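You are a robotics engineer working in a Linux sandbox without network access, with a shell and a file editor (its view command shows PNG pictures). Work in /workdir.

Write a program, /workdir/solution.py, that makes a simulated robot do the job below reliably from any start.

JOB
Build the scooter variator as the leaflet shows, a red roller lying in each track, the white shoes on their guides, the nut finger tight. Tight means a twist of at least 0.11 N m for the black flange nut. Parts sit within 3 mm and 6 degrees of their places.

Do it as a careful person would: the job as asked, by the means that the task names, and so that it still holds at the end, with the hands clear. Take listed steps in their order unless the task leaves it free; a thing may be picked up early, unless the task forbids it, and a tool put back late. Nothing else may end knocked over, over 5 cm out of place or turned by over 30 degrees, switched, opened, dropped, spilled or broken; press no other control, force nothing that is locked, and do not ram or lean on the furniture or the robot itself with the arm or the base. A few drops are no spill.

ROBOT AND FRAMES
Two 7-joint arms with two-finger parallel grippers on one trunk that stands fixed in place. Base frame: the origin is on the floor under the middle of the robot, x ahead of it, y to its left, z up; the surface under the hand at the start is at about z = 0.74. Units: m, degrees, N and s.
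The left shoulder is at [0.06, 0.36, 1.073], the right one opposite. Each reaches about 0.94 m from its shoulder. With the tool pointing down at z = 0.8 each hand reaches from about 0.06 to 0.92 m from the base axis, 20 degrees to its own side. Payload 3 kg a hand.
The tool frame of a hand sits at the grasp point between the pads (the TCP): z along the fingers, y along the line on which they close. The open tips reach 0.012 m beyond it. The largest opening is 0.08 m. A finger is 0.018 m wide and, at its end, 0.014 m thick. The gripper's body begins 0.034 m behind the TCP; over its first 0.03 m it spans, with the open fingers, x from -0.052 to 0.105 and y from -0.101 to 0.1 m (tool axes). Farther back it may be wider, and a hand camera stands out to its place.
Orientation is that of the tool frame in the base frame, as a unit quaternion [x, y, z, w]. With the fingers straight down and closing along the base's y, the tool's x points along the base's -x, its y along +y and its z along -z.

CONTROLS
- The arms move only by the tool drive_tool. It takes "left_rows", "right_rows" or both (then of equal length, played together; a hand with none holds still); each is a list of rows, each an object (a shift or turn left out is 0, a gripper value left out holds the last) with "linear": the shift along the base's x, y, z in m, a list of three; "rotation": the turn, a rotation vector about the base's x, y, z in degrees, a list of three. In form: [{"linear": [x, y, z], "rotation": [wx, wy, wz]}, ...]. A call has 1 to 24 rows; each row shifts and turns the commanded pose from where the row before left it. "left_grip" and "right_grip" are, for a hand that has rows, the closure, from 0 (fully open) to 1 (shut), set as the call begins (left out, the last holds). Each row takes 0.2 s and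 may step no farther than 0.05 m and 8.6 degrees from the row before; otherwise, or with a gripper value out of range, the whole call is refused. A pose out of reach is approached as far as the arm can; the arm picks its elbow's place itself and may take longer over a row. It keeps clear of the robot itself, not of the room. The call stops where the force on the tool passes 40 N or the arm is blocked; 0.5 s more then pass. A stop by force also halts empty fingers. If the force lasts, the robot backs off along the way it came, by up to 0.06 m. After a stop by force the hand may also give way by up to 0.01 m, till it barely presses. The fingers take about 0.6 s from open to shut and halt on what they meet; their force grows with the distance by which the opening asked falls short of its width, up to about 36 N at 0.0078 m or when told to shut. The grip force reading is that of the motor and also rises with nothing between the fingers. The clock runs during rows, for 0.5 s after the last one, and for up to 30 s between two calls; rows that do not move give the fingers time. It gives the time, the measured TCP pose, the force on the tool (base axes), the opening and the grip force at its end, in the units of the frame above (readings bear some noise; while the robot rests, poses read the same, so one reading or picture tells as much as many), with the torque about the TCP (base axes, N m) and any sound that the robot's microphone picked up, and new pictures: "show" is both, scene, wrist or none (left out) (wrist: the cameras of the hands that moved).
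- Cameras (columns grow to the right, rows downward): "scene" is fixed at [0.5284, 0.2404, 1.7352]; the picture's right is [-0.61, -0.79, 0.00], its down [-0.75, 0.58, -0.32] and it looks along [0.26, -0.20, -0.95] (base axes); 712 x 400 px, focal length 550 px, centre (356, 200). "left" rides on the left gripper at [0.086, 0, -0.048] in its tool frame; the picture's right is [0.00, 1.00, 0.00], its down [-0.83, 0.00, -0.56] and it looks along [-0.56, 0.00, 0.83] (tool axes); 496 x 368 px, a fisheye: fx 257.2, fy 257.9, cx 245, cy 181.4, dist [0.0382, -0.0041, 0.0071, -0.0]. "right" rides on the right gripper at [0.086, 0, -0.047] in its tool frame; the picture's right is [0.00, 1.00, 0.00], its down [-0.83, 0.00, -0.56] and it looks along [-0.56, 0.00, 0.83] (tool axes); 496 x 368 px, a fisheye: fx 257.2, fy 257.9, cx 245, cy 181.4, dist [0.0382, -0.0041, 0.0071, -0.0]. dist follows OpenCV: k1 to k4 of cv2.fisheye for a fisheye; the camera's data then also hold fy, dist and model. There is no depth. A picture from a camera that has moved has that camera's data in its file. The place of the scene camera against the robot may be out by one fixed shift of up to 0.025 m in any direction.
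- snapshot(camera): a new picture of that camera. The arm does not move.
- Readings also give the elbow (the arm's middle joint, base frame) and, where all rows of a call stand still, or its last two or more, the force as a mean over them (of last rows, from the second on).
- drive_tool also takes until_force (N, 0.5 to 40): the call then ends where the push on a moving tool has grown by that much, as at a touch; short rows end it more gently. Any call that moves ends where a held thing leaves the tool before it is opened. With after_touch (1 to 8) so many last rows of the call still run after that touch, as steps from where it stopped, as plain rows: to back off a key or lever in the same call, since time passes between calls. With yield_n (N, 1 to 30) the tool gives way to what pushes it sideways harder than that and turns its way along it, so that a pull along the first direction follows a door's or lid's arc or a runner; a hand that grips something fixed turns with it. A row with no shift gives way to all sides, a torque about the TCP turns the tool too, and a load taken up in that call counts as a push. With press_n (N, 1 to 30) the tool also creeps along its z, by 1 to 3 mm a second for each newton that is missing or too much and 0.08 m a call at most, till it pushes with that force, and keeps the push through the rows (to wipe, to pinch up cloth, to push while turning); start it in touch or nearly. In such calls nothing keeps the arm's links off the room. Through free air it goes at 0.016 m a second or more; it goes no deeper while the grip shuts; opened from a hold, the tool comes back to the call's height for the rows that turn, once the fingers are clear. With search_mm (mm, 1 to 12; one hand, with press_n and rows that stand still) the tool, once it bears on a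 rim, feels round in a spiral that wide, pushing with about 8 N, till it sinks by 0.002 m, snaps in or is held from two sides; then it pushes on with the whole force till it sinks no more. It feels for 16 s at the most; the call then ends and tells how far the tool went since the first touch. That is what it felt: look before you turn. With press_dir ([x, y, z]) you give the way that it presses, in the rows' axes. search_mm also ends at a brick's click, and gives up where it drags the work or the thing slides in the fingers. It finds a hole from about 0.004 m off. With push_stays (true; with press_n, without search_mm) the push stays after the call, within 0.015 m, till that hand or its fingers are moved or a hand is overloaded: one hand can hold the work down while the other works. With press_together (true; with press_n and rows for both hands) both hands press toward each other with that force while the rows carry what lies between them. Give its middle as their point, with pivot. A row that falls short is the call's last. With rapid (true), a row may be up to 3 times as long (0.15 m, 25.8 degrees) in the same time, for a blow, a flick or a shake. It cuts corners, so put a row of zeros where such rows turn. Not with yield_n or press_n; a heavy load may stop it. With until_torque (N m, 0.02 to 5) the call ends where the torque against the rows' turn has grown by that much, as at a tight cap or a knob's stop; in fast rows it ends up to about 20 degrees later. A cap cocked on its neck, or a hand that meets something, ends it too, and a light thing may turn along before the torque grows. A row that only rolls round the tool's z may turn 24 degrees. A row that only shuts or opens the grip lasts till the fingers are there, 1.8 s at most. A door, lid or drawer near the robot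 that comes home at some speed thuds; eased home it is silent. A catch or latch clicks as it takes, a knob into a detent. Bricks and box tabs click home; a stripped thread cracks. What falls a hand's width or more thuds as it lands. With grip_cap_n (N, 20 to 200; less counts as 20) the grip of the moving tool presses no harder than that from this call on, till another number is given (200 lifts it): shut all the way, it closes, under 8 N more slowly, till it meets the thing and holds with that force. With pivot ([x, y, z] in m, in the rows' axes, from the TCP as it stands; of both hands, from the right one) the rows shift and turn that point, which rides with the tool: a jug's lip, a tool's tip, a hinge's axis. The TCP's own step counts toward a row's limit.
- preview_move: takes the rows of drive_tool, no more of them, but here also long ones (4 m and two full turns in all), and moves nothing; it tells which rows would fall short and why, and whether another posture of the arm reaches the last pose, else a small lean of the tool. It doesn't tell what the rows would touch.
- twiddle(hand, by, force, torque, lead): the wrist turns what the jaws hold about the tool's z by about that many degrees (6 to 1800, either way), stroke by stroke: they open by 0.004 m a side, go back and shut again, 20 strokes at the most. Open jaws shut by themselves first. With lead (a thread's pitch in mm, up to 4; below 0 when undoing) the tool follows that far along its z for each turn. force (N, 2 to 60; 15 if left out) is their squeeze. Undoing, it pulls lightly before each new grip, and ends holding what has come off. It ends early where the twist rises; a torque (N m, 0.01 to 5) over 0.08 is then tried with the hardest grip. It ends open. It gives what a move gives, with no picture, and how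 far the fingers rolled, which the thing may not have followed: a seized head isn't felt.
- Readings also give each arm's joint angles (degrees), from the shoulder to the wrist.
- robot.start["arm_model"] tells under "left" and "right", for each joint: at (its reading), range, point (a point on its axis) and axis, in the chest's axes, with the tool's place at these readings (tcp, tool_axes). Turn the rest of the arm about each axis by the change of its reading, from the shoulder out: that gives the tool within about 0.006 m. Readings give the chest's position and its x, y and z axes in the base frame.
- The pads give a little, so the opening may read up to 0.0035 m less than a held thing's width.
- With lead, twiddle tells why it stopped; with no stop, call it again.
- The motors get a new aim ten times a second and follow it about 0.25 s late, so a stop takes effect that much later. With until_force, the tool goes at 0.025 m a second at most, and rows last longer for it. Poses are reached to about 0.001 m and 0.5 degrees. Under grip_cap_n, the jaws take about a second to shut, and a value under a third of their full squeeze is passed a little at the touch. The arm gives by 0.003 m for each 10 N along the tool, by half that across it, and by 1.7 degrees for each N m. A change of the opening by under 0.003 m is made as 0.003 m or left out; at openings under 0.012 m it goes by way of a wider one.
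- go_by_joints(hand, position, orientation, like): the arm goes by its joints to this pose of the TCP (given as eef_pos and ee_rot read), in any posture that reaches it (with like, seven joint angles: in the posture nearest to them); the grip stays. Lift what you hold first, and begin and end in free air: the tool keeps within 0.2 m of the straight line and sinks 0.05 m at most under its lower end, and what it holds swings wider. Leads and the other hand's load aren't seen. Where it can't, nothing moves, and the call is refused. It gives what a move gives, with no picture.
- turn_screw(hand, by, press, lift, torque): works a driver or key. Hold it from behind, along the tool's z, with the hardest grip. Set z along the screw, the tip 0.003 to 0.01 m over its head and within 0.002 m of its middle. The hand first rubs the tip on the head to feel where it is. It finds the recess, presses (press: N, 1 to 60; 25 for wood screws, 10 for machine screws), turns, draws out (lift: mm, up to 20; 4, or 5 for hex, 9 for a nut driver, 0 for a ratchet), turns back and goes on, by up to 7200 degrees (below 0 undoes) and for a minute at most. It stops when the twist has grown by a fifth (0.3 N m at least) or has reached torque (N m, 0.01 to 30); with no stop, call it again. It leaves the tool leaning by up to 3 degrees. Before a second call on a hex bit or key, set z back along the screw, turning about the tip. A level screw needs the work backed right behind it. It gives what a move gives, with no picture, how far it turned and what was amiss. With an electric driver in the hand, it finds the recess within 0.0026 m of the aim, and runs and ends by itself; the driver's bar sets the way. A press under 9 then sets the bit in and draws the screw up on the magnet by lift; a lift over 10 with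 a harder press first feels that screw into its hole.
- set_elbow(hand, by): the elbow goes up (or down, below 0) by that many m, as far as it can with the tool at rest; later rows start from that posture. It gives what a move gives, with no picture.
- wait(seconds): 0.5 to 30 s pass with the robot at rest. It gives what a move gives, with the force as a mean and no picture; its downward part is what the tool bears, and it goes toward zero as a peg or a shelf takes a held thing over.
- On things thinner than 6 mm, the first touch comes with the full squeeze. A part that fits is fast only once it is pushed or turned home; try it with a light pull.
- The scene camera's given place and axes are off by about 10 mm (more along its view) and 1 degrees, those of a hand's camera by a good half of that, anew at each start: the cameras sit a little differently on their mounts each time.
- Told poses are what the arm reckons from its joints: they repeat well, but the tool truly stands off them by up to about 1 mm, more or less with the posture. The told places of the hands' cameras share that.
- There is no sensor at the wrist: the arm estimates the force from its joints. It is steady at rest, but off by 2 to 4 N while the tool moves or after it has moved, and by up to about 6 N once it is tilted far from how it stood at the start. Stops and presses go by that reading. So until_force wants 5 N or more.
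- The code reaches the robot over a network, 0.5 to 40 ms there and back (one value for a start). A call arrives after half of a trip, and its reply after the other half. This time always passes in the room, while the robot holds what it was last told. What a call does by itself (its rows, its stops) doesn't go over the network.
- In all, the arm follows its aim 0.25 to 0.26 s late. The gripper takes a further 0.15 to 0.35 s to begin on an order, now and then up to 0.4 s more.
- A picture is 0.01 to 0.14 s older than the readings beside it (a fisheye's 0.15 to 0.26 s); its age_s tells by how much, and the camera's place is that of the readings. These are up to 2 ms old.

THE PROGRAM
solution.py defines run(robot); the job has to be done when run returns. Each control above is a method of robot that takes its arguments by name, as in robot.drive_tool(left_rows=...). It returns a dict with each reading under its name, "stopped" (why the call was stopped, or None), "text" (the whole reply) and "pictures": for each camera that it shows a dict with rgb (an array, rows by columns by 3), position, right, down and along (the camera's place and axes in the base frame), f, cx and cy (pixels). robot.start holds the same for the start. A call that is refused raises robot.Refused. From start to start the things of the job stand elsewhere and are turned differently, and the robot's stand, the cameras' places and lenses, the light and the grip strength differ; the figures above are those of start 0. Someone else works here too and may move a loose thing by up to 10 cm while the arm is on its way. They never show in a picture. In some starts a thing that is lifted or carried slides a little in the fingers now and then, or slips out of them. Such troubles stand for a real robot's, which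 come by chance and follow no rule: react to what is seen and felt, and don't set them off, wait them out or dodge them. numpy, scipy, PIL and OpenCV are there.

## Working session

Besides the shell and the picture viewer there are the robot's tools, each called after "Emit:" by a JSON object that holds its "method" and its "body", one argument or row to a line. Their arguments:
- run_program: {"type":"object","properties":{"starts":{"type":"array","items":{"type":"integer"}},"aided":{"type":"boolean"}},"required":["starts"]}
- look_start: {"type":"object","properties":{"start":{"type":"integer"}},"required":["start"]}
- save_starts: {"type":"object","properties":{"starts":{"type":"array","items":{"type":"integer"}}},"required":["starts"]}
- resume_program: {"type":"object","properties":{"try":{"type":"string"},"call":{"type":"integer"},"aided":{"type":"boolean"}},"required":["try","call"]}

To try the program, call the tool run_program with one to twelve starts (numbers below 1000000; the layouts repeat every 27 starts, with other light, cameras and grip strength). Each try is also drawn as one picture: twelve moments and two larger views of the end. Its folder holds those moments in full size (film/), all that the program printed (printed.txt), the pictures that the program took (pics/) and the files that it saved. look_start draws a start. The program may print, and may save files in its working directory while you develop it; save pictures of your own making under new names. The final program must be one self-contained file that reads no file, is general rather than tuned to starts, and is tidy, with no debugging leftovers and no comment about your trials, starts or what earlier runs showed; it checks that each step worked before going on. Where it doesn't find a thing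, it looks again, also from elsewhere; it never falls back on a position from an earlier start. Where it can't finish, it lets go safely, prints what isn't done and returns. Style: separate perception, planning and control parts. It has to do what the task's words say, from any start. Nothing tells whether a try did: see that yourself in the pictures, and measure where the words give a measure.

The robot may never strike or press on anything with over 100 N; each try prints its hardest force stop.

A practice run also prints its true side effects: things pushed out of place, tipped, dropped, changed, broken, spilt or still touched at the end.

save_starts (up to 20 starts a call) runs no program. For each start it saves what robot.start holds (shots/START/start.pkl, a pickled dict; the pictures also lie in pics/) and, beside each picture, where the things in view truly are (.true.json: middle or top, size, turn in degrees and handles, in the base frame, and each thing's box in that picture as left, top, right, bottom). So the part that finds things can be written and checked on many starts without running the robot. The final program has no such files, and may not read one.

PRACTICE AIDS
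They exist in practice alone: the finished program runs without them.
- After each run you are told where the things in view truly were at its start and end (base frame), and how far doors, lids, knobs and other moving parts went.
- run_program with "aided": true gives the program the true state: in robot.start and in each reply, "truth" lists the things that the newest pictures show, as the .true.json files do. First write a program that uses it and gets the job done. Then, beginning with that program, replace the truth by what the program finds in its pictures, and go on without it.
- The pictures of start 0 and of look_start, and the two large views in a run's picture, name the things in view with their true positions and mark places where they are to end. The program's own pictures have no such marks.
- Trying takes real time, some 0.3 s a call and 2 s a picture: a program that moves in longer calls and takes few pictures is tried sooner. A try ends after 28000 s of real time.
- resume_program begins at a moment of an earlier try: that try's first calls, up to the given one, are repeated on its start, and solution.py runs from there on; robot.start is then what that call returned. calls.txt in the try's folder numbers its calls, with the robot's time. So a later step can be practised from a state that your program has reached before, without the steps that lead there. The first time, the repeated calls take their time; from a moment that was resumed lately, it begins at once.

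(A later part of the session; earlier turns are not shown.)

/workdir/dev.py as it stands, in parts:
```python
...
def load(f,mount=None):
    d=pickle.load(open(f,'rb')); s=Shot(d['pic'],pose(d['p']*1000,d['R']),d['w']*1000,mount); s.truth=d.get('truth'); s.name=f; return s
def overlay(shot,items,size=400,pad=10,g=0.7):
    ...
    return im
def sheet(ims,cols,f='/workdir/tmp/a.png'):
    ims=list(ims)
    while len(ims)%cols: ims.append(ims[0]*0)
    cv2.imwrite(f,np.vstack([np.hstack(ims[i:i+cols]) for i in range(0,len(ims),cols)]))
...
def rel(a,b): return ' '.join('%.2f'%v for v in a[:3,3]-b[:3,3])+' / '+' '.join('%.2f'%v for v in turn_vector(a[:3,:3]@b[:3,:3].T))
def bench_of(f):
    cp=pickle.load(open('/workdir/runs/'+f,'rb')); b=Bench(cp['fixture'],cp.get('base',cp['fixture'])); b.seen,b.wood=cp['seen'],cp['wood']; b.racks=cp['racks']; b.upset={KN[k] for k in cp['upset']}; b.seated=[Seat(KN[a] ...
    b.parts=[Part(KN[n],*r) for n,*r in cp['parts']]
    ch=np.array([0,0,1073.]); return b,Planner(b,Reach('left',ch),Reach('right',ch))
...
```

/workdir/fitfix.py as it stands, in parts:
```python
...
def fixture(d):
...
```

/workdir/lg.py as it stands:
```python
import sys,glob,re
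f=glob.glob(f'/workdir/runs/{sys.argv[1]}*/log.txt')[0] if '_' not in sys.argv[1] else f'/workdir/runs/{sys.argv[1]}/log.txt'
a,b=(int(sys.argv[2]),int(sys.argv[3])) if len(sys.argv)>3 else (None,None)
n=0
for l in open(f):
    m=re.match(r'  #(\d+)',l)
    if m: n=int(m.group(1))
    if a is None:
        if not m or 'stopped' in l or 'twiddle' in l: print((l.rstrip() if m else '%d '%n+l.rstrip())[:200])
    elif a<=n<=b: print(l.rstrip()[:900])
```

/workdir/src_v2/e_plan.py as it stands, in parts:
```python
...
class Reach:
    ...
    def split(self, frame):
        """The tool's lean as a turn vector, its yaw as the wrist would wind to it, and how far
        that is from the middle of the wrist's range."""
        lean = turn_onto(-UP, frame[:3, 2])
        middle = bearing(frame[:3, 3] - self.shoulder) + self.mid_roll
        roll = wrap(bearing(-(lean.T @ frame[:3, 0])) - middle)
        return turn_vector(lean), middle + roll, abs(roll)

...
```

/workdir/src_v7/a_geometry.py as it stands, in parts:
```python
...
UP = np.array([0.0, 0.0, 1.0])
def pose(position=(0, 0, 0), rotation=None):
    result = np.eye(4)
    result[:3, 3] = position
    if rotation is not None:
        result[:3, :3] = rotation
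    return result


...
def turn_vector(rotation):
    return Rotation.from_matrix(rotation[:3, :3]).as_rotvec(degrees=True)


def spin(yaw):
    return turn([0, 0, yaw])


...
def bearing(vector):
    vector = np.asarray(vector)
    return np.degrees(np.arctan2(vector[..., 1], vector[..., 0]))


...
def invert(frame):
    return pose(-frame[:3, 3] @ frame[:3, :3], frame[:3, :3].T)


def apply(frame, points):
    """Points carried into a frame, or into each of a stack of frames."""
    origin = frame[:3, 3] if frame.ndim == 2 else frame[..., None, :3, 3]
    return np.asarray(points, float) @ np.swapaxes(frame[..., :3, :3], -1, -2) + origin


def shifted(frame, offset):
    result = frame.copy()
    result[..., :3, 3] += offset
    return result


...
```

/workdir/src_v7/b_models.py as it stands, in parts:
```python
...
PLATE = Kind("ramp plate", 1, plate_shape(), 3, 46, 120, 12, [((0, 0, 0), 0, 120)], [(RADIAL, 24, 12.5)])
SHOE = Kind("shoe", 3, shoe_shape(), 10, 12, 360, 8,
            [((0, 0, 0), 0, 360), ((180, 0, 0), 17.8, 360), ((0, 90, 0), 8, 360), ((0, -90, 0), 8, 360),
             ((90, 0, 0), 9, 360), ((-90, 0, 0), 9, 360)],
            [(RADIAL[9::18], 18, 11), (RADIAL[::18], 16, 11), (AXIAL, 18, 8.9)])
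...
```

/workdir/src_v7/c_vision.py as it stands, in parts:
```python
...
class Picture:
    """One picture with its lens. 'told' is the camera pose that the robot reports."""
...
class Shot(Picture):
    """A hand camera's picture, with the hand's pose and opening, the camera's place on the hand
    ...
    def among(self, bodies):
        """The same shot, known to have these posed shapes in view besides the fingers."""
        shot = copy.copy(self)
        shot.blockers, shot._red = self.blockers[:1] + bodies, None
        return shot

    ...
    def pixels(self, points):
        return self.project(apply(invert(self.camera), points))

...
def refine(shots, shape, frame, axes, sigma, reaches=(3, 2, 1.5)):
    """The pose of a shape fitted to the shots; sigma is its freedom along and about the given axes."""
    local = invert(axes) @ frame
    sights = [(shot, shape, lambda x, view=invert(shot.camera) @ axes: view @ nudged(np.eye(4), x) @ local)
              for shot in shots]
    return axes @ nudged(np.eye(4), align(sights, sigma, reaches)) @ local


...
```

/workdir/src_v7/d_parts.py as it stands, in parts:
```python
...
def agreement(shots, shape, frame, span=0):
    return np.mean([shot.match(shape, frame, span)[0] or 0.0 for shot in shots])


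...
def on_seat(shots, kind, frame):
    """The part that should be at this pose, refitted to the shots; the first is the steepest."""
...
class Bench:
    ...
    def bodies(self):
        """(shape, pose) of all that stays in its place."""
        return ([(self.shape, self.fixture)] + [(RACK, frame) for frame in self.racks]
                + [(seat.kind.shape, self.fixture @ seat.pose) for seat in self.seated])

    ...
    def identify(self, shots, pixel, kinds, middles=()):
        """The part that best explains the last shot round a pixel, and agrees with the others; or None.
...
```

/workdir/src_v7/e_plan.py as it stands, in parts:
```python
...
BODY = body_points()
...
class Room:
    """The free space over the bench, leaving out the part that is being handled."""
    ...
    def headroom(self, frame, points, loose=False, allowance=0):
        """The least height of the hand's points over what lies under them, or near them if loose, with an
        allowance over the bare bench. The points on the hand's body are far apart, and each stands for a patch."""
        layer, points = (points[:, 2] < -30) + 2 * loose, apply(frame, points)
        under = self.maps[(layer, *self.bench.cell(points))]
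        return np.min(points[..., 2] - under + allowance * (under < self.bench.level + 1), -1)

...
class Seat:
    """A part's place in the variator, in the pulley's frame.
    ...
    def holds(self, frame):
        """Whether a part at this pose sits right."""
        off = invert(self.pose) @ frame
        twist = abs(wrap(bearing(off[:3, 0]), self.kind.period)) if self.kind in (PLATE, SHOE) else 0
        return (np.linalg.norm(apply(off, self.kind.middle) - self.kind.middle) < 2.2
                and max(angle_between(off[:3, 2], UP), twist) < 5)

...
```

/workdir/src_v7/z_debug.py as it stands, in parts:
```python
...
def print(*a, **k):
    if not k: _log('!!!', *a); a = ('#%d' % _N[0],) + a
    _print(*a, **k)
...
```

```bash
cd /workdir && cat > pm.py <<'E'
import sys,cv2,glob,numpy as np
# pm.py RUN scale cols crop(x0,y0,x1,y1 or -) n...
run,scale,cols,crop=sys.argv[1],float(sys.argv[2]),int(sys.argv[3]),sys.argv[4]
ims=[]
for n in sys.argv[5:]:
    f=glob.glob(f'runs/{run}/pics/{int(n):03d}_*.png')[0]; im=cv2.imread(f)[::-1,::-1]
    if crop!='-':
        x0,y0,x1,y1=map(int,crop.split(',')); im=im[y0:y1,x0:x1]
    im=cv2.resize(np.ascontiguousarray(im),None,fx=scale,fy=scale,interpolation=cv2.INTER_CUBIC if scale>1 else cv2.INTER_AREA)
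    cv2.putText(im,str(n),(5,im.shape[0]-8),0,0.5,(0,255,255),1); ims.append(im)
while len(ims)%cols: ims.append(np.zeros_like(ims[0]))
cv2.imwrite('tmp/a.png',np.vstack([np.hstack(ims[i:i+cols]) for i in range(0,len(ims),cols)]))
E
python pm.py 036_start39 1.3 4 130,40,370,260 298 304 306 308 320 322 333 335 352 354 356 359; cat runs/036_start39/pics/308_left.json | head -50 | tr -d '\n ' 
```

```text
{"position":[0.8964,0.0581,0.9013],"right":[0.0037,-1.0,-0.0003],"down":[-0.9244,-0.0036,0.3815],"along":[-0.3815,-0.0012,-0.9244],"f":257.2,"cx":245.0,"cy":181.4,"fy":257.9,"dist":[0.0382,-0.0041,0.0071,-0.0],"model":"fisheye","age_s":0.211}
```

View /workdir/tmp/a.png

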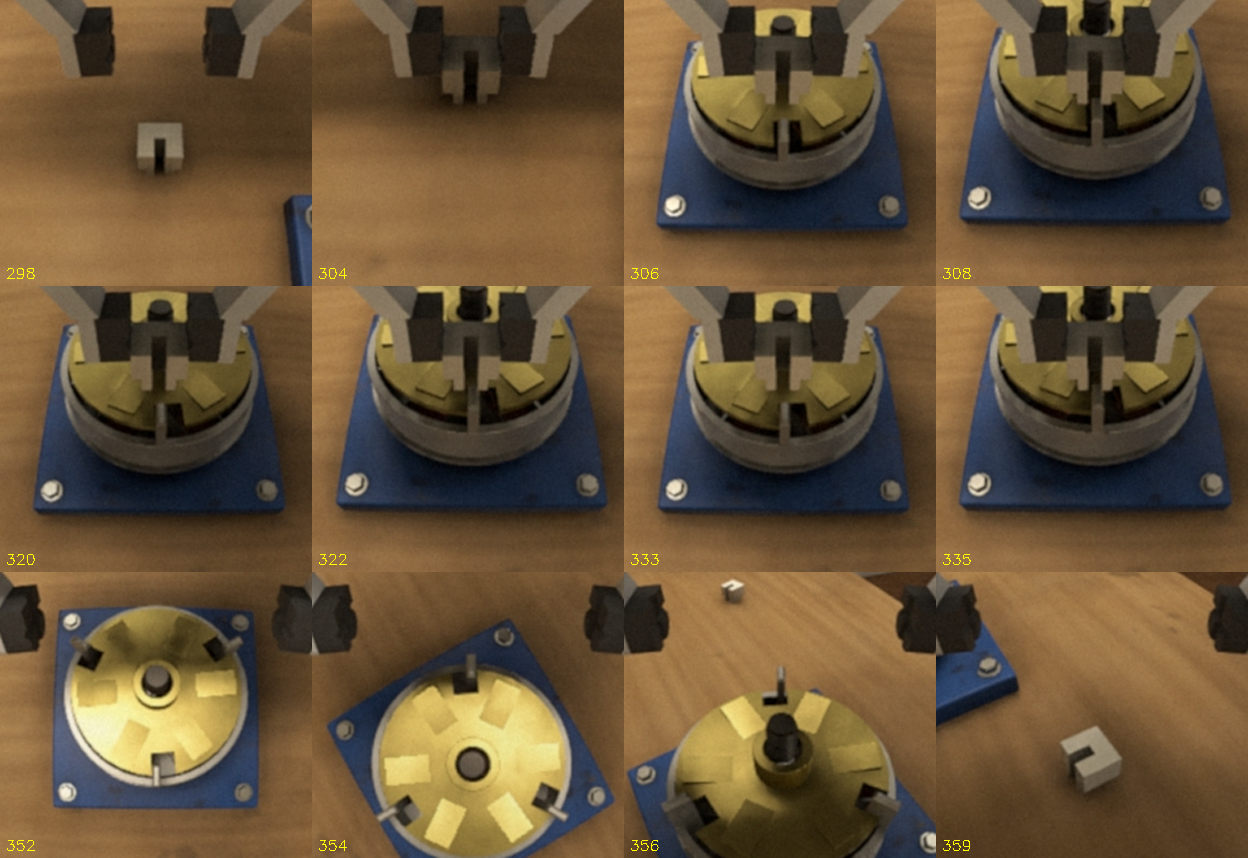

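```bash
cd /workdir && python pm.py 036_start39 1.0 4 90,20,410,300 250 252 256 259 262 266 273 275 277 281 283 296; sed -n 195,232p runs/036_start39/calls.txt | awk '{printf "%s:%s ", $1,$2}'
```

```text
195:334.7 196:335.4 197:341.7 198:347.2 199:348.9 200:349.6 201:350.7 202:351.4 203:355.9 204:357.6 205:358.5 206:360.2 207:365.0 208:366.6 209:368.1 210:369.1 211:374.4 212:376.1 213:380.7 214:381.4 215:382.5 216:383.2 217:384.6 218:386.3 219:388.0 220:388.7 221:394.2 222:395.5 223:396.2 224:401.8 225:402.5 226:407.7 227:408.6 228:409.9 229:410.6 230:415.9 231:417.4 232:419.7 
```

View /workdir/tmp/a.png

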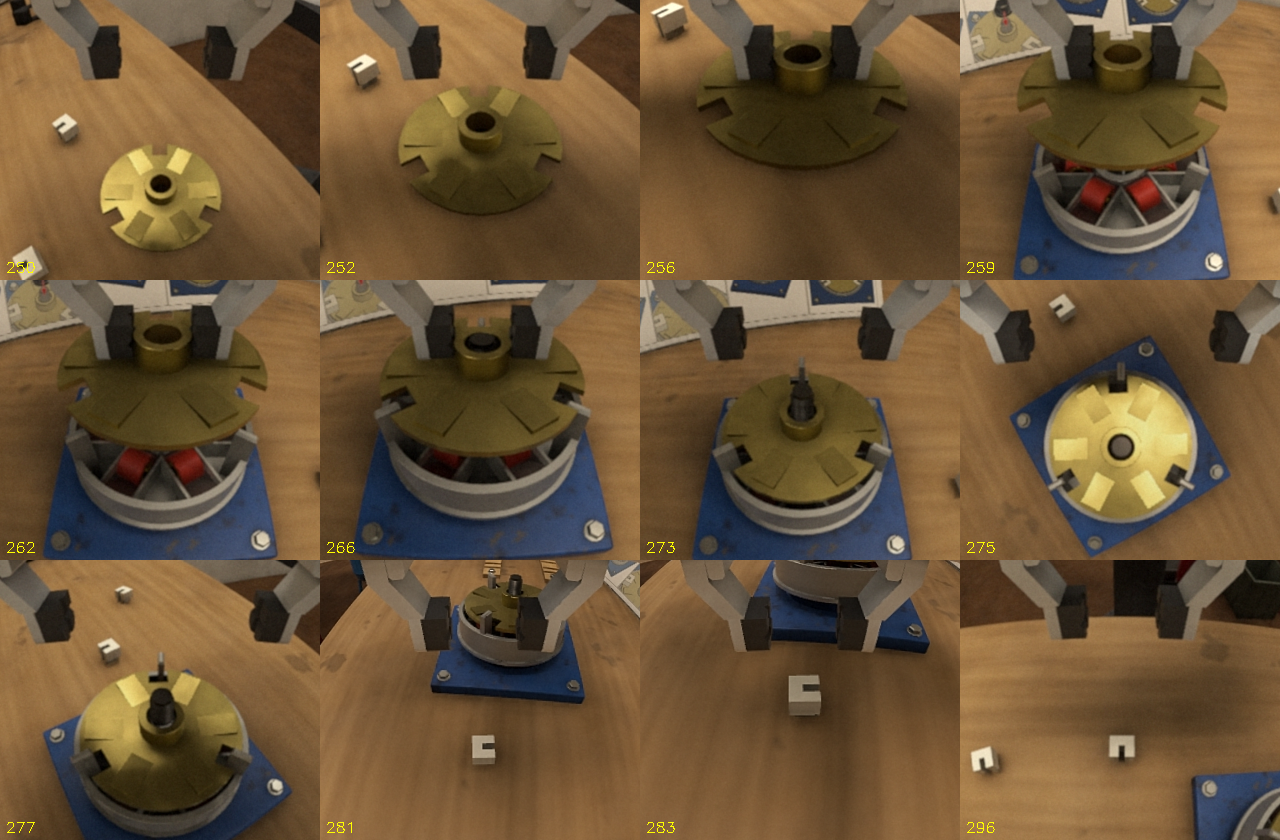

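```bash
cd /workdir && cat dev.py; python lg.py 037_start39 | sed -n '/fit shoe 0/,/fit shoe 120/p' | head -40; ls runs/037_start39/cp*
```

```text
import glob,pickle,json,time
exec(''.join(open(f).read() for f in sorted(glob.glob('/workdir/src/[a-g]_*.py'))))
np.set_printoptions(precision=2,suppress=True,linewidth=170)
def load(f,mount=None):
    d=pickle.load(open(f,'rb')); s=Shot(d['pic'],pose(d['p']*1000,d['R']),d['w']*1000,mount); s.truth=d.get('truth'); s.name=f; return s
def overlay(shot,items,size=400,pad=10,g=0.7):
    tr=[shot.trace(sh,invert(shot.camera)@fr)[1] for sh,fr in items]; uv=np.vstack(tr)
    if not len(uv): return np.zeros((size,size,3),np.uint8)
    c=(uv.min(0)+uv.max(0))/2; half=(uv.max(0)-uv.min(0)).max()/2+pad; k=size/2/half
    M=np.array([[-k,0,size/2+k*c[0]],[0,-k,size/2+k*c[1]]])
    im=cv2.warpAffine(np.ascontiguousarray(shot.rgb[:,:,::-1]),M,(size,size),flags=cv2.INTER_CUBIC); im=(255*(im/255.)**g).astype(np.uint8)
    for t,col in zip(tr,itertools.cycle([(0,255,0),(255,0,255),(0,255,255),(255,255,0)])):
        for p in t: cv2.circle(im,tuple(int(round(a)) for a in M@[*p,1]),1,col,-1)
    return im
def sheet(ims,cols,f='/workdir/tmp/a.png'):
    ims=list(ims)
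    while len(ims)%cols: ims.append(ims[0]*0)
    cv2.imwrite(f,np.vstack([np.hstack(ims[i:i+cols]) for i in range(0,len(ims),cols)]))
KN={k.name:k for k in KINDS}; FIX=fixture_shape(0)
def shot(run,n):
    f=glob.glob(f'/workdir/runs/{run:03d}_*/s{n:03d}.pkl')[0] if isinstance(run,int) else f'/workdir/runs/{run}/s{n:03d}.pkl'
    d=pickle.load(open(f,'rb')); s=Shot(d['pic'],d['hand'],d['opening'],d['mount'],d['wood']); s.d=d; s.fixture=d['fixture']; s.kind=KN.get(d['kind']); s.held=d['held']
    s.seated=[Seat(KN[a],y) for a,y in d['seated']]
    if s.fixture is not None: s.blockers+=[(FIX,s.fixture)]+[(t.kind.shape,s.fixture@t.pose) for t in s.seated]
    s.blockers+=[(RACK,f) for f in d.get('racks') or []]
    if s.kind: s.blockers.append((s.kind.shape,s.hand@s.held))
    return s
def rel(a,b): return ' '.join('%.2f'%v for v in a[:3,3]-b[:3,3])+' / '+' '.join('%.2f'%v for v in turn_vector(a[:3,:3]@b[:3,:3].T))
def bench_of(f):
    cp=pickle.load(open('/workdir/runs/'+f,'rb')); b=Bench(cp['fixture'],cp.get('base',cp['fixture'])); b.seen,b.wood=cp['seen'],cp['wood']; b.racks=cp['racks']; b.upset={KN[k] for k in cp['upset']}; b.seated=[Seat(KN[a],y) for a,y in cp['seated']]
    b.parts=[Part(KN[n],*r) for n,*r in cp['parts']]
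    ch=np.array([0,0,1073.]); return b,Planner(b,Reach('left',ch),Reach('right',ch))
def hmap(b,without=None,f='/workdir/tmp/a.png'):
    h=np.maximum(*b.heights(without)); im=np.zeros(h.shape+(3,),np.uint8); im[b.seen]=(60,60,60); im[b.wood]=(60,110,150)
    im[h>0]=np.c_[np.clip(100+2*h[h>0],0,255),np.clip(h[h>0],0,255),0*h[h>0]]
    cv2.imwrite(f,cv2.resize(im[::-1,::-1],None,fx=1.5,fy=1.5,interpolation=cv2.INTER_NEAREST))
242 === fit shoe 0 call 242 clock 425.4
242 pick right shoe 0 768.0 -69.8 750.6 w16 yaw 96 tilt 0 cant 0 skew 0 off 0 stretch 686
247  seen shoe 0 768.4 -71.3 750.5 0.84 true -0.4 0.3 -1.5 yaw 7
250 put right shoe 0 692.9 -65.2 750.6
  #252 r 5 til_force=6 | 693.6 -64.4 757.7 F 1.9 -1.1 -0.1 w15.7 stopped in row 5 (right hand): the force on the tool changed by as much as was asked; the
254 pick left shoe 0 692.9 -65.2 750.6 w18 yaw -180 tilt 12 cant 0 skew 0 off 0 stretch 651
260  seen shoe 0 693.3 -65.2 750.6 0.64 true -0.3 1.2 -1.6 yaw 0
264  gripped 0.4 0.0 0.0 / -0.0 0.1 0.1 0.77 true -0.3 2.0 -1.7 yaw 0
266  in hand -0.0 0.0 -0.0 / -0.0 -0.0 0.0 0.75 true 0.3 1.8 -1.5 yaw 0
266  fixture -0.3 0.0 0.0 / 0.0 -0.0 0.0 0.73
268  in hand -0.0 0.0 0.0 / -0.0 -0.0 0.0 0.77 true 0.1 1.4 -1.2 yaw 0
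268  fixture -0.3 -0.1 0.0 / 0.1 -0.0 -0.0 0.71
  #271 l 6 til_force=7 | 823.0 59.2 813.3 F 0.9 -0.1 2.5 w17.6 stopped in row 6 (left hand): the force on the tool changed by as much as was asked; the c
275  fixture -0.3 -0.1 0.1 / 0.0 -0.0 0.1 0.65
275  evidence shoe 0 1 0.75
275 === fit shoe 120 call 275 clock 484.8
runs/037_start39/cp041.pkl
runs/037_start39/cp068.pkl
runs/037_start39/cp088.pkl
runs/037_start39/cp107.pkl
runs/037_start39/cp127.pkl
runs/037_start39/cp147.pkl
runs/037_start39/cp171.pkl
runs/037_start39/cp200.pkl
runs/037_start39/cp242.pkl
runs/037_start39/cp275.pkl
runs/037_start39/cp315.pkl
```

```bash
cd /workdir && cat > t34.py <<'E'
from dev import *
from PIL import Image
cp=pickle.load(open('runs/037_start39/cp242.pkl','rb')); b,pl=bench_of('037_start39/cp242.pkl')
def raw(run,n,opening=30):
    f=glob.glob(f'runs/{run}/pics/{n:03d}_*.png')[0]; d=json.load(open(f[:-3]+'json')); d['rgb']=np.array(Image.open(f).convert('RGB'))
    tm,m,w=cp['hands'][0 if 'left' in f else 1]
    return Shot(d,Picture(d).told@invert(tm),opening,m,w).among(b.bodies())
if __name__=='__main__':
  seat=Seat(PLATE)
  for n in (273,275,277,281,306,308,320,333,352,354,356,389,403,405,431,436,438,461,493,495,506,528,535,552,555):
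    s=raw('036_start39',n)
    fx=refine([s],b.shape,b.fixture,b.fixture@pose((0,0,50)),[1,1,0.7,0.15,0.15,0.3])
    fr=max((fx@seat.pose@pose(rotation=spin(y)) for y in np.arange(-8,8.1,1)),key=lambda f:agreement([s],PLATE.shape,f))
    fr=refine([s],PLATE.shape,fr,fr,[0.6,0.6,0.6,0.7,0.7,2])
    print(n,rel(fr,fx@seat.pose),'%.2f'%agreement([s],PLATE.shape,fr), s.hand[:3,3])
  s=raw('036_start39',283); g=s.hand@pose((0,0,42)); print(g, Room(b).headroom(g,BODY), Room(b).headroom(g,BODY,True))
  P=apply(g,BODY); k=np.argsort(np.hypot(*(P[:,:2]-b.fixture[:2,3]).T))[:12]; print(np.c_[BODY[k],P[k]-b.fixture[:3,3]])
E
python t34.py
```

```text
273 -0.12 0.17 -0.46 / 0.04 0.29 2.29 0.73 [786.24  59.37 859.02]
275 0.31 0.05 -0.74 / -0.01 -0.07 2.65 0.83 [760.91  16.87 862.96]
277 0.48 0.43 -0.50 / -0.17 0.21 2.22 0.75 [778.46  46.4  863.47]
281 0.41 -0.24 -0.63 / -0.10 -0.25 2.45 0.59 [767.9  -70.53 860.81]
306 0.62 0.10 -0.81 / -0.05 -0.08 2.79 0.51 [822.76  57.97 851.19]
308 0.64 0.23 -0.67 / 0.15 -0.11 2.44 0.67 [821.84  57.42 836.91]
320 0.22 -0.05 -0.51 / 0.01 -0.16 4.82 0.54 [822.45  57.   850.29]
333 0.20 0.03 -0.53 / -0.01 -0.12 4.85 0.51 [823.62  57.6  850.9 ]
352 -0.49 0.11 -0.51 / -0.08 -0.07 4.82 0.85 [775.55  58.64 875.88]
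354 -0.34 0.12 -0.64 / -0.19 -0.14 4.81 0.79 [761.03  16.15 862.49]
356 -0.18 0.35 -0.57 / 0.08 -0.11 4.81 0.76 [777.52  45.95 862.61]
389 0.25 0.03 -0.53 / -0.08 -0.11 5.36 0.52 [824.    56.99 850.78]
403 0.37 0.03 -0.62 / -0.01 -0.14 -4.49 0.72 [822.31  58.34 863.16]
405 -0.17 -0.16 -0.87 / -0.10 0.01 4.34 0.74 [761.41  15.65 862.05]
431 0.00 0.01 0.03 / -0.02 0.06 -7.95 0.00 [ 648.52 -155.52  806.03]
436 0.00 0.00 0.00 / -0.00 -0.00 -8.00 0.00 [ 612.27 -148.51  806.51]
438 0.00 0.00 0.00 / -0.00 -0.00 -8.00 0.00 [ 628.34 -161.79  868.06]
461 -0.03 0.09 -0.45 / -0.14 -0.10 3.67 0.46 [765.86  92.17 849.  ]
493 -0.08 0.07 -0.75 / -0.35 -0.00 -4.89 0.55 [766.29  90.99 820.06]
495 0.04 0.20 -0.58 / -0.16 -0.14 0.42 0.50 [765.23  87.74 848.76]
506 0.18 0.27 -0.82 / 0.15 0.02 -4.51 0.70 [766.67  90.9  857.84]
528 0.00 0.00 0.00 / -0.00 -0.00 -8.00 0.00 [ 676.1  -116.37  806.06]
535 0.00 0.00 0.00 / -0.00 -0.00 -8.00 0.00 [ 661.18 -130.16  868.04]
552 -0.16 -0.19 -0.39 / -0.34 0.05 4.86 0.68 [764.45  24.26 854.82]
555 0.27 0.21 -0.84 / -0.09 0.00 -5.04 0.67 [759.63  17.58 862.41]
[[  0.09  -1.    -0.   767.97]
 [ -1.    -0.09   0.   -69.68]
 [ -0.     0.    -1.   756.62]
 [  0.     0.     0.     1.  ]] 32.13545052579059 32.123075547197345
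[[ -62.      0.   -108.    -22.33  -67.04  124.21]
 [ -62.      0.   -160.    -22.16  -67.2   176.21]
 [ -53.69  -31.   -108.      9.31  -72.43  124.09]
 [ -54.    -20.    -65.     -1.81  -73.01   81.13]
 [ -54.    -20.    -88.     -1.74  -73.09  104.13]
 [ -53.69  -31.   -160.      9.47  -72.59  176.09]
 [ -52.    -20.    -44.     -1.7   -74.94   60.12]
 [ -54.     -7.    -65.    -14.76  -74.22   81.16]
 [ -54.     -7.    -88.    -14.68  -74.29  104.16]
 [ -52.     -7.    -44.    -14.64  -76.15   60.16]
 [ -54.      7.    -65.    -28.7   -75.52   81.21]
 [ -54.      7.    -88.    -28.62  -75.59  104.2 ]]
```

```bash
cd /workdir && cat > t35.py <<'E'
from t34 import *
seat=Seat(PLATE); ims=[]
b.seated=[s for s in b.seated if s.kind is not PLATE]
prev=None
for n in (250,252,256,259,262,266):
    s=raw('036_start39',n,23.3 if n>252 else 36)
    if n<=252:
        part=b.identify([s],s.pixels(apply(s.hand,(0,0,105 if n==250 else 42))),[PLATE]); fr=part.pose; print(n,fr[:3,3],bearing(fr[:3,0]),part.score, 'hand yaw',bearing(-s.hand[:3,0])); continue
    if prev is None: prev=invert(s.hand)@fr
    c=[s.hand@prev@pose(rotation=spin(y)) for y in np.arange(-8,8.1,0.5)]
    sc=[agreement([s],PLATE.shape,f) for f in c]
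    f2=refine([s],PLATE.shape,c[int(np.argmax(sc))],s.hand@pose((0,0,7)),[0.8,0.25,0.5,0.5,2,2])
    prev=invert(s.hand)@f2
    print(n,'held',prev[:3,3],turn_vector(f2[:3,:3]),'%.2f'%agreement([s],PLATE.shape,f2),'yaw',bearing(f2[:3,0]),'hand yaw',bearing(-s.hand[:3,0]),s.hand[:3,2], 'fixture',bearing(b.fixture[:3,0]))
    ims.append(overlay(s,[(PLATE.shape,f2)],500))
sheet(ims,2)
E
python t35.py; python lg.py 037_start39 | sed -n '/fit ramp/,/fit shoe 0/p' | head -40
```

```text
250 [661.28 -82.53 740.49] 121.10282775531078 0.8244417309761047 hand yaw -119.92538719657392
252 [661.43 -81.87 740.57] 0.7879524759404994 0.6480947136878967 hand yaw -119.92647245389057
256 held [ 0.89 -0.21 18.52] [ 0.18 -0.22  1.3 ] 0.71 yaw 1.2978311643209297 hand yaw -118.89548545635249 [ 0. -0. -1.] fixture 0.01189185929333802
259 held [ 0.69 -0.18 18.69] [  0.02  -0.14 119.77] 0.73 yaw 119.7747861687056 hand yaw -0.44124377097493644 [ 0.01  0.   -1.  ] fixture 0.01189185929333802
262 held [ 0.7  -0.16 18.71] [ -0.25   0.58 120.26] 0.61 yaw 120.26678478838653 hand yaw 0.10478865338276185 [ 0.   -0.01 -1.  ] fixture 0.01189185929333802
266 held [ 1.29 -0.17 18.82] [ -0.19  -0.44 121.16] 0.24 yaw 121.16546011721185 hand yaw -0.21528737187504798 [ 0.01  0.   -1.  ] fixture 0.01189185929333802
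200 === fit ramp plate 0 call 200 clock 339.9
200 pick right ramp plate 0 892.8 -170.5 743.6 w24 yaw 185 tilt 28 cant 0 skew 0 off 0 stretch 699
206  seen ramp plate 0 893.3 -171.3 743.3 0.88 true -0.3 -0.7 3.7 yaw -75
209 put right ramp plate 0 660.9 -81.2 743.6
  #211 r 5 til_force=6 | 659.7 -81.1 761.0 F 2.1 -0.2 -0.7 w23.4 stopped in row 5 (right hand): the force on the tool changed by as much as was asked; the
213 pick left ramp plate 0 660.9 -81.2 743.6 w24 yaw -120 tilt 0 cant 0 skew 0 off 0 stretch 666
219  seen ramp plate 0 661.5 -83.1 743.3 0.75 true -0.5 1.1 3.7 yaw -89
223  gripped 0.5 -0.0 0.1 / 0.1 0.5 -0.5 0.73 true -0.4 1.3 5.1 yaw -89
226  in hand -0.0 -0.1 0.1 / -0.0 0.1 -0.1 0.73 true -0.0 0.7 4.6 yaw 30
226  fixture 0.4 0.4 -0.0 / -0.1 -0.0 0.1 0.81
228  in hand -0.0 0.0 0.0 / 0.0 0.0 0.0 0.64 true 0.0 0.6 4.5 yaw 30
228  fixture 0.6 0.5 -0.1 / -0.1 -0.0 0.0 0.79
232  in hand -0.0 0.0 0.0 / 0.0 0.0 -0.0 0.77 true -0.1 0.4 4.8 yaw 30
232  fixture 0.4 0.4 0.0 / -0.1 -0.0 0.1 0.75
238  fixture 0.4 0.5 -0.0 / -0.1 -0.0 0.0 0.73
238  evidence ramp plate 0 1 0.77
240  fixture -0.1 0.0 -0.0 / 0.0 0.0 0.0 0.73
242  fixture -0.0 -0.2 0.2 / 0.0 0.0 -0.0 0.66
242  evidence ramp plate 0 2 0.78
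242 === fit shoe 0 call 242 clock 425.4
```

View /workdir/tmp/a.png

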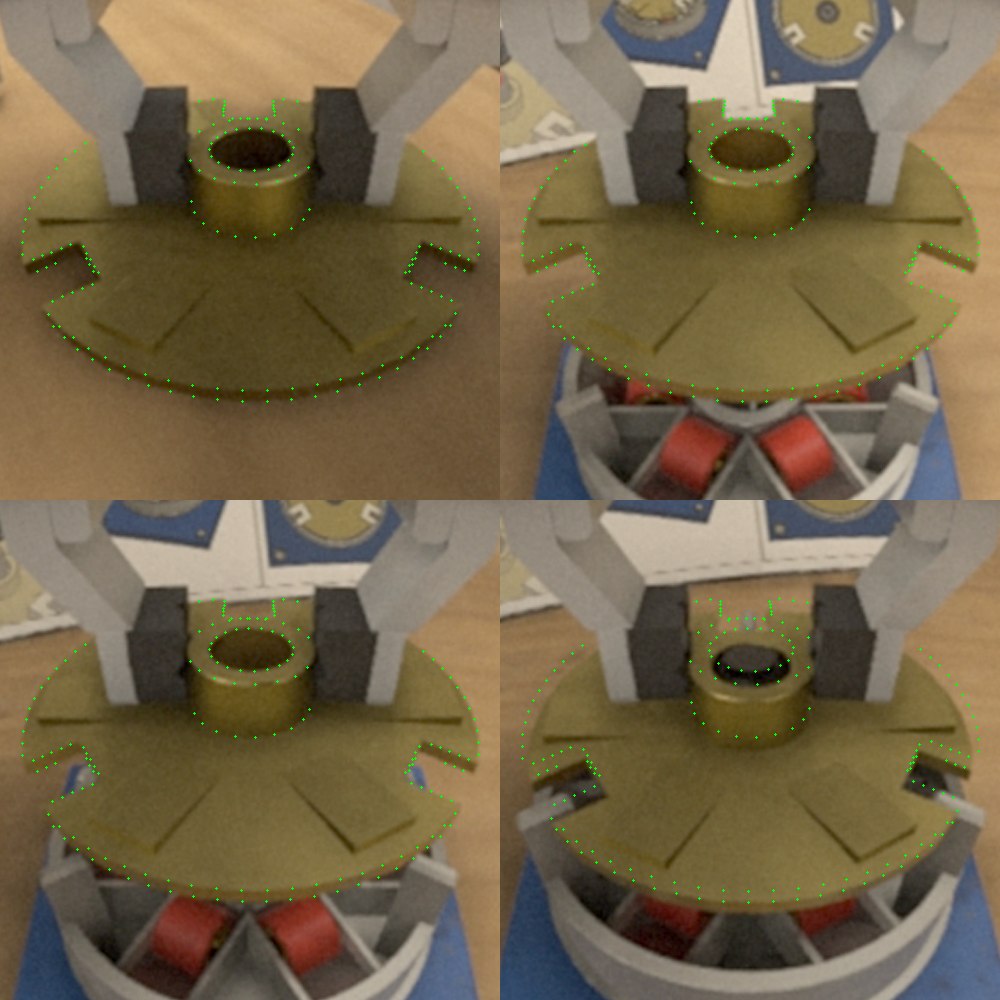

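```bash
cd /workdir && python pm.py 036_start39 1.3 4 130,40,370,260 377 389 391 403 405 407 450 461 464 475 477 479 493 495 497 506; sed -n 318,440p runs/036_start39/calls.txt | awk '{printf "%s:%s ", $1,$2}'
```

```text
318:676.8 319:680.3 320:681.0 321:682.2 322:682.9 323:689.4 324:691.1 325:692.8 326:693.5 327:697.8 328:698.5 329:699.9 330:700.6 331:701.5 332:702.5 333:704.0 334:705.1 335:720.7 336:721.7 337:738.6 338:739.8 339:742.1 340:743.2 341:744.0 342:745.3 343:746.0 344:747.0 345:748.7 346:749.7 347:766.9 348:768.0 349:784.9 350:787.1 351:788.2 352:789.1 353:790.6 354:791.3 355:794.5 356:795.2 357:797.0 358:797.7 359:804.6 360:810.0 361:810.9 362:814.9 363:816.3 364:821.3 365:822.0 366:827.6 367:831.1 368:831.8 369:832.9 370:833.6 371:839.8 372:841.5 373:843.2 374:848.2 375:850.0 376:851.5 377:852.4 378:857.8 379:859.3 380:864.4 381:865.1 382:869.3 383:870.0 384:874.2 385:874.9 386:876.8 387:877.5 388:878.6 389:879.4 390:883.5 391:885.2 392:886.1 393:887.8 394:888.5 395:894.1 396:894.8 397:895.5 398:896.9 399:897.6 400:898.5 401:899.5 402:901.2 403:902.3 404:907.5 405:908.6 406:914.9 407:916.0 408:918.3 409:919.5 410:920.2 411:921.6 412:922.3 413:923.3 414:924.2 415:925.9 416:926.9 417:932.1 418:933.2 419:941.3 420:942.8 421:943.9 422:945.4 423:946.1 424:949.5 425:950.2 426:952.0 427:952.7 428:953.9 429:954.8 430:956.6 431:957.3 432:981.3 433:982.0 434:983.8 435:984.5 436:999.4 437:1000.8 438:1002.5 439:1004.2 440:1004.9 
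```

View /workdir/tmp/a.png

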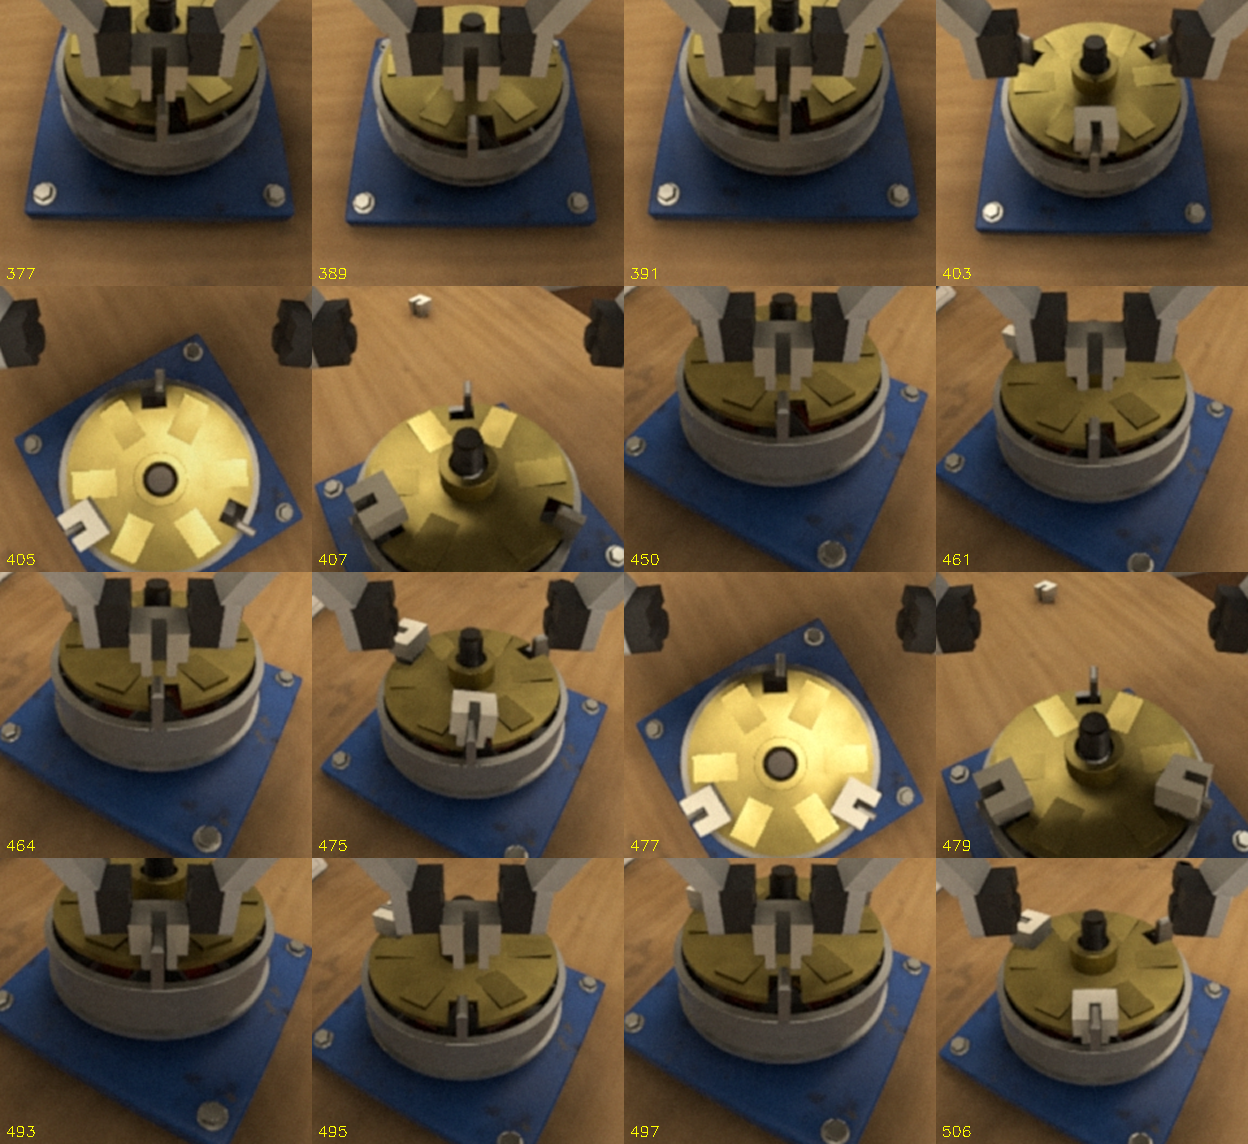

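```bash
cd /workdir && cat > t35.py <<'E'
from t34 import *
ims=[]
def trued(s):
    fx=refine([s],b.shape,b.fixture,b.fixture@pose((0,0,50)),[1,1,0.7,0.15,0.15,0.3]); s.hand=b.fixture@invert(fx)@s.hand; return s
for ns,yaw in (((403,),0),((405,407),0),((475,),120),((477,479),120),((477,479),0),((506,),120),((555,557),0),((555,557),120)):
    seat=Seat(SHOE,yaw); ss=[trued(raw('036_start39',n,50 if len(ns)==1 else 80)) for n in ns]; fr=b.fixture@seat.pose
    p=on_seat(ss,SHOE,fr)
    print(ns,yaw,rel(p.pose,fr),'%.2f'%p.score,seat.holds(invert(b.fixture)@p.pose),np.array([agreement(ss,SHOE.shape,shifted(fr,z*UP),1) for z in range(-2,12)]))
    ims+=[overlay(s,[(SHOE.shape,p.pose)],250,25) for s in ss]
sheet(ims,5)
E
python t35.py
```

```text
(403,) 0 -0.01 0.23 0.03 / -0.16 -0.02 0.10 0.29 True [0.29 0.31 0.3  0.28 0.25 0.26 0.45 0.6  0.7  0.7  0.7  0.69 0.66 0.54]
(405, 407) 0 0.35 0.47 0.13 / 0.02 0.05 0.26 0.46 True [0.57 0.55 0.55 0.59 0.67 0.76 0.8  0.79 0.76 0.68 0.59 0.51 0.47 0.44]
(475,) 120 -0.37 -0.11 -0.13 / -0.00 -0.13 -0.03 0.27 True [0.29 0.33 0.32 0.29 0.29 0.26 0.24 0.32 0.41 0.5  0.56 0.58 0.56 0.52]
(477, 479) 120 0.22 -0.56 0.03 / 0.17 0.03 0.58 0.36 True [0.4  0.42 0.42 0.37 0.34 0.28 0.26 0.22 0.21 0.25 0.24 0.23 0.2  0.17]
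(477, 479) 0 0.28 1.05 0.23 / -0.15 -0.03 0.58 0.52 True [0.55 0.58 0.64 0.72 0.79 0.83 0.82 0.78 0.73 0.63 0.55 0.5  0.47 0.49]
(506,) 120 -0.20 0.35 -0.08 / -0.10 0.16 -0.07 0.77 True [0.74 0.81 0.79 0.78 0.66 0.42 0.25 0.29 0.3  0.3  0.28 0.26 0.24 0.2 ]
(555, 557) 0 -0.06 0.31 -0.77 / 0.02 -0.06 0.06 0.80 True [0.82 0.84 0.82 0.78 0.66 0.56 0.5  0.47 0.46 0.49 0.45 0.44 0.39 0.36]
(555, 557) 120 0.56 -0.14 -0.63 / 0.11 0.03 -0.25 0.81 True [0.82 0.82 0.81 0.77 0.65 0.54 0.45 0.44 0.45 0.46 0.39 0.36 0.32 0.3 ]
```

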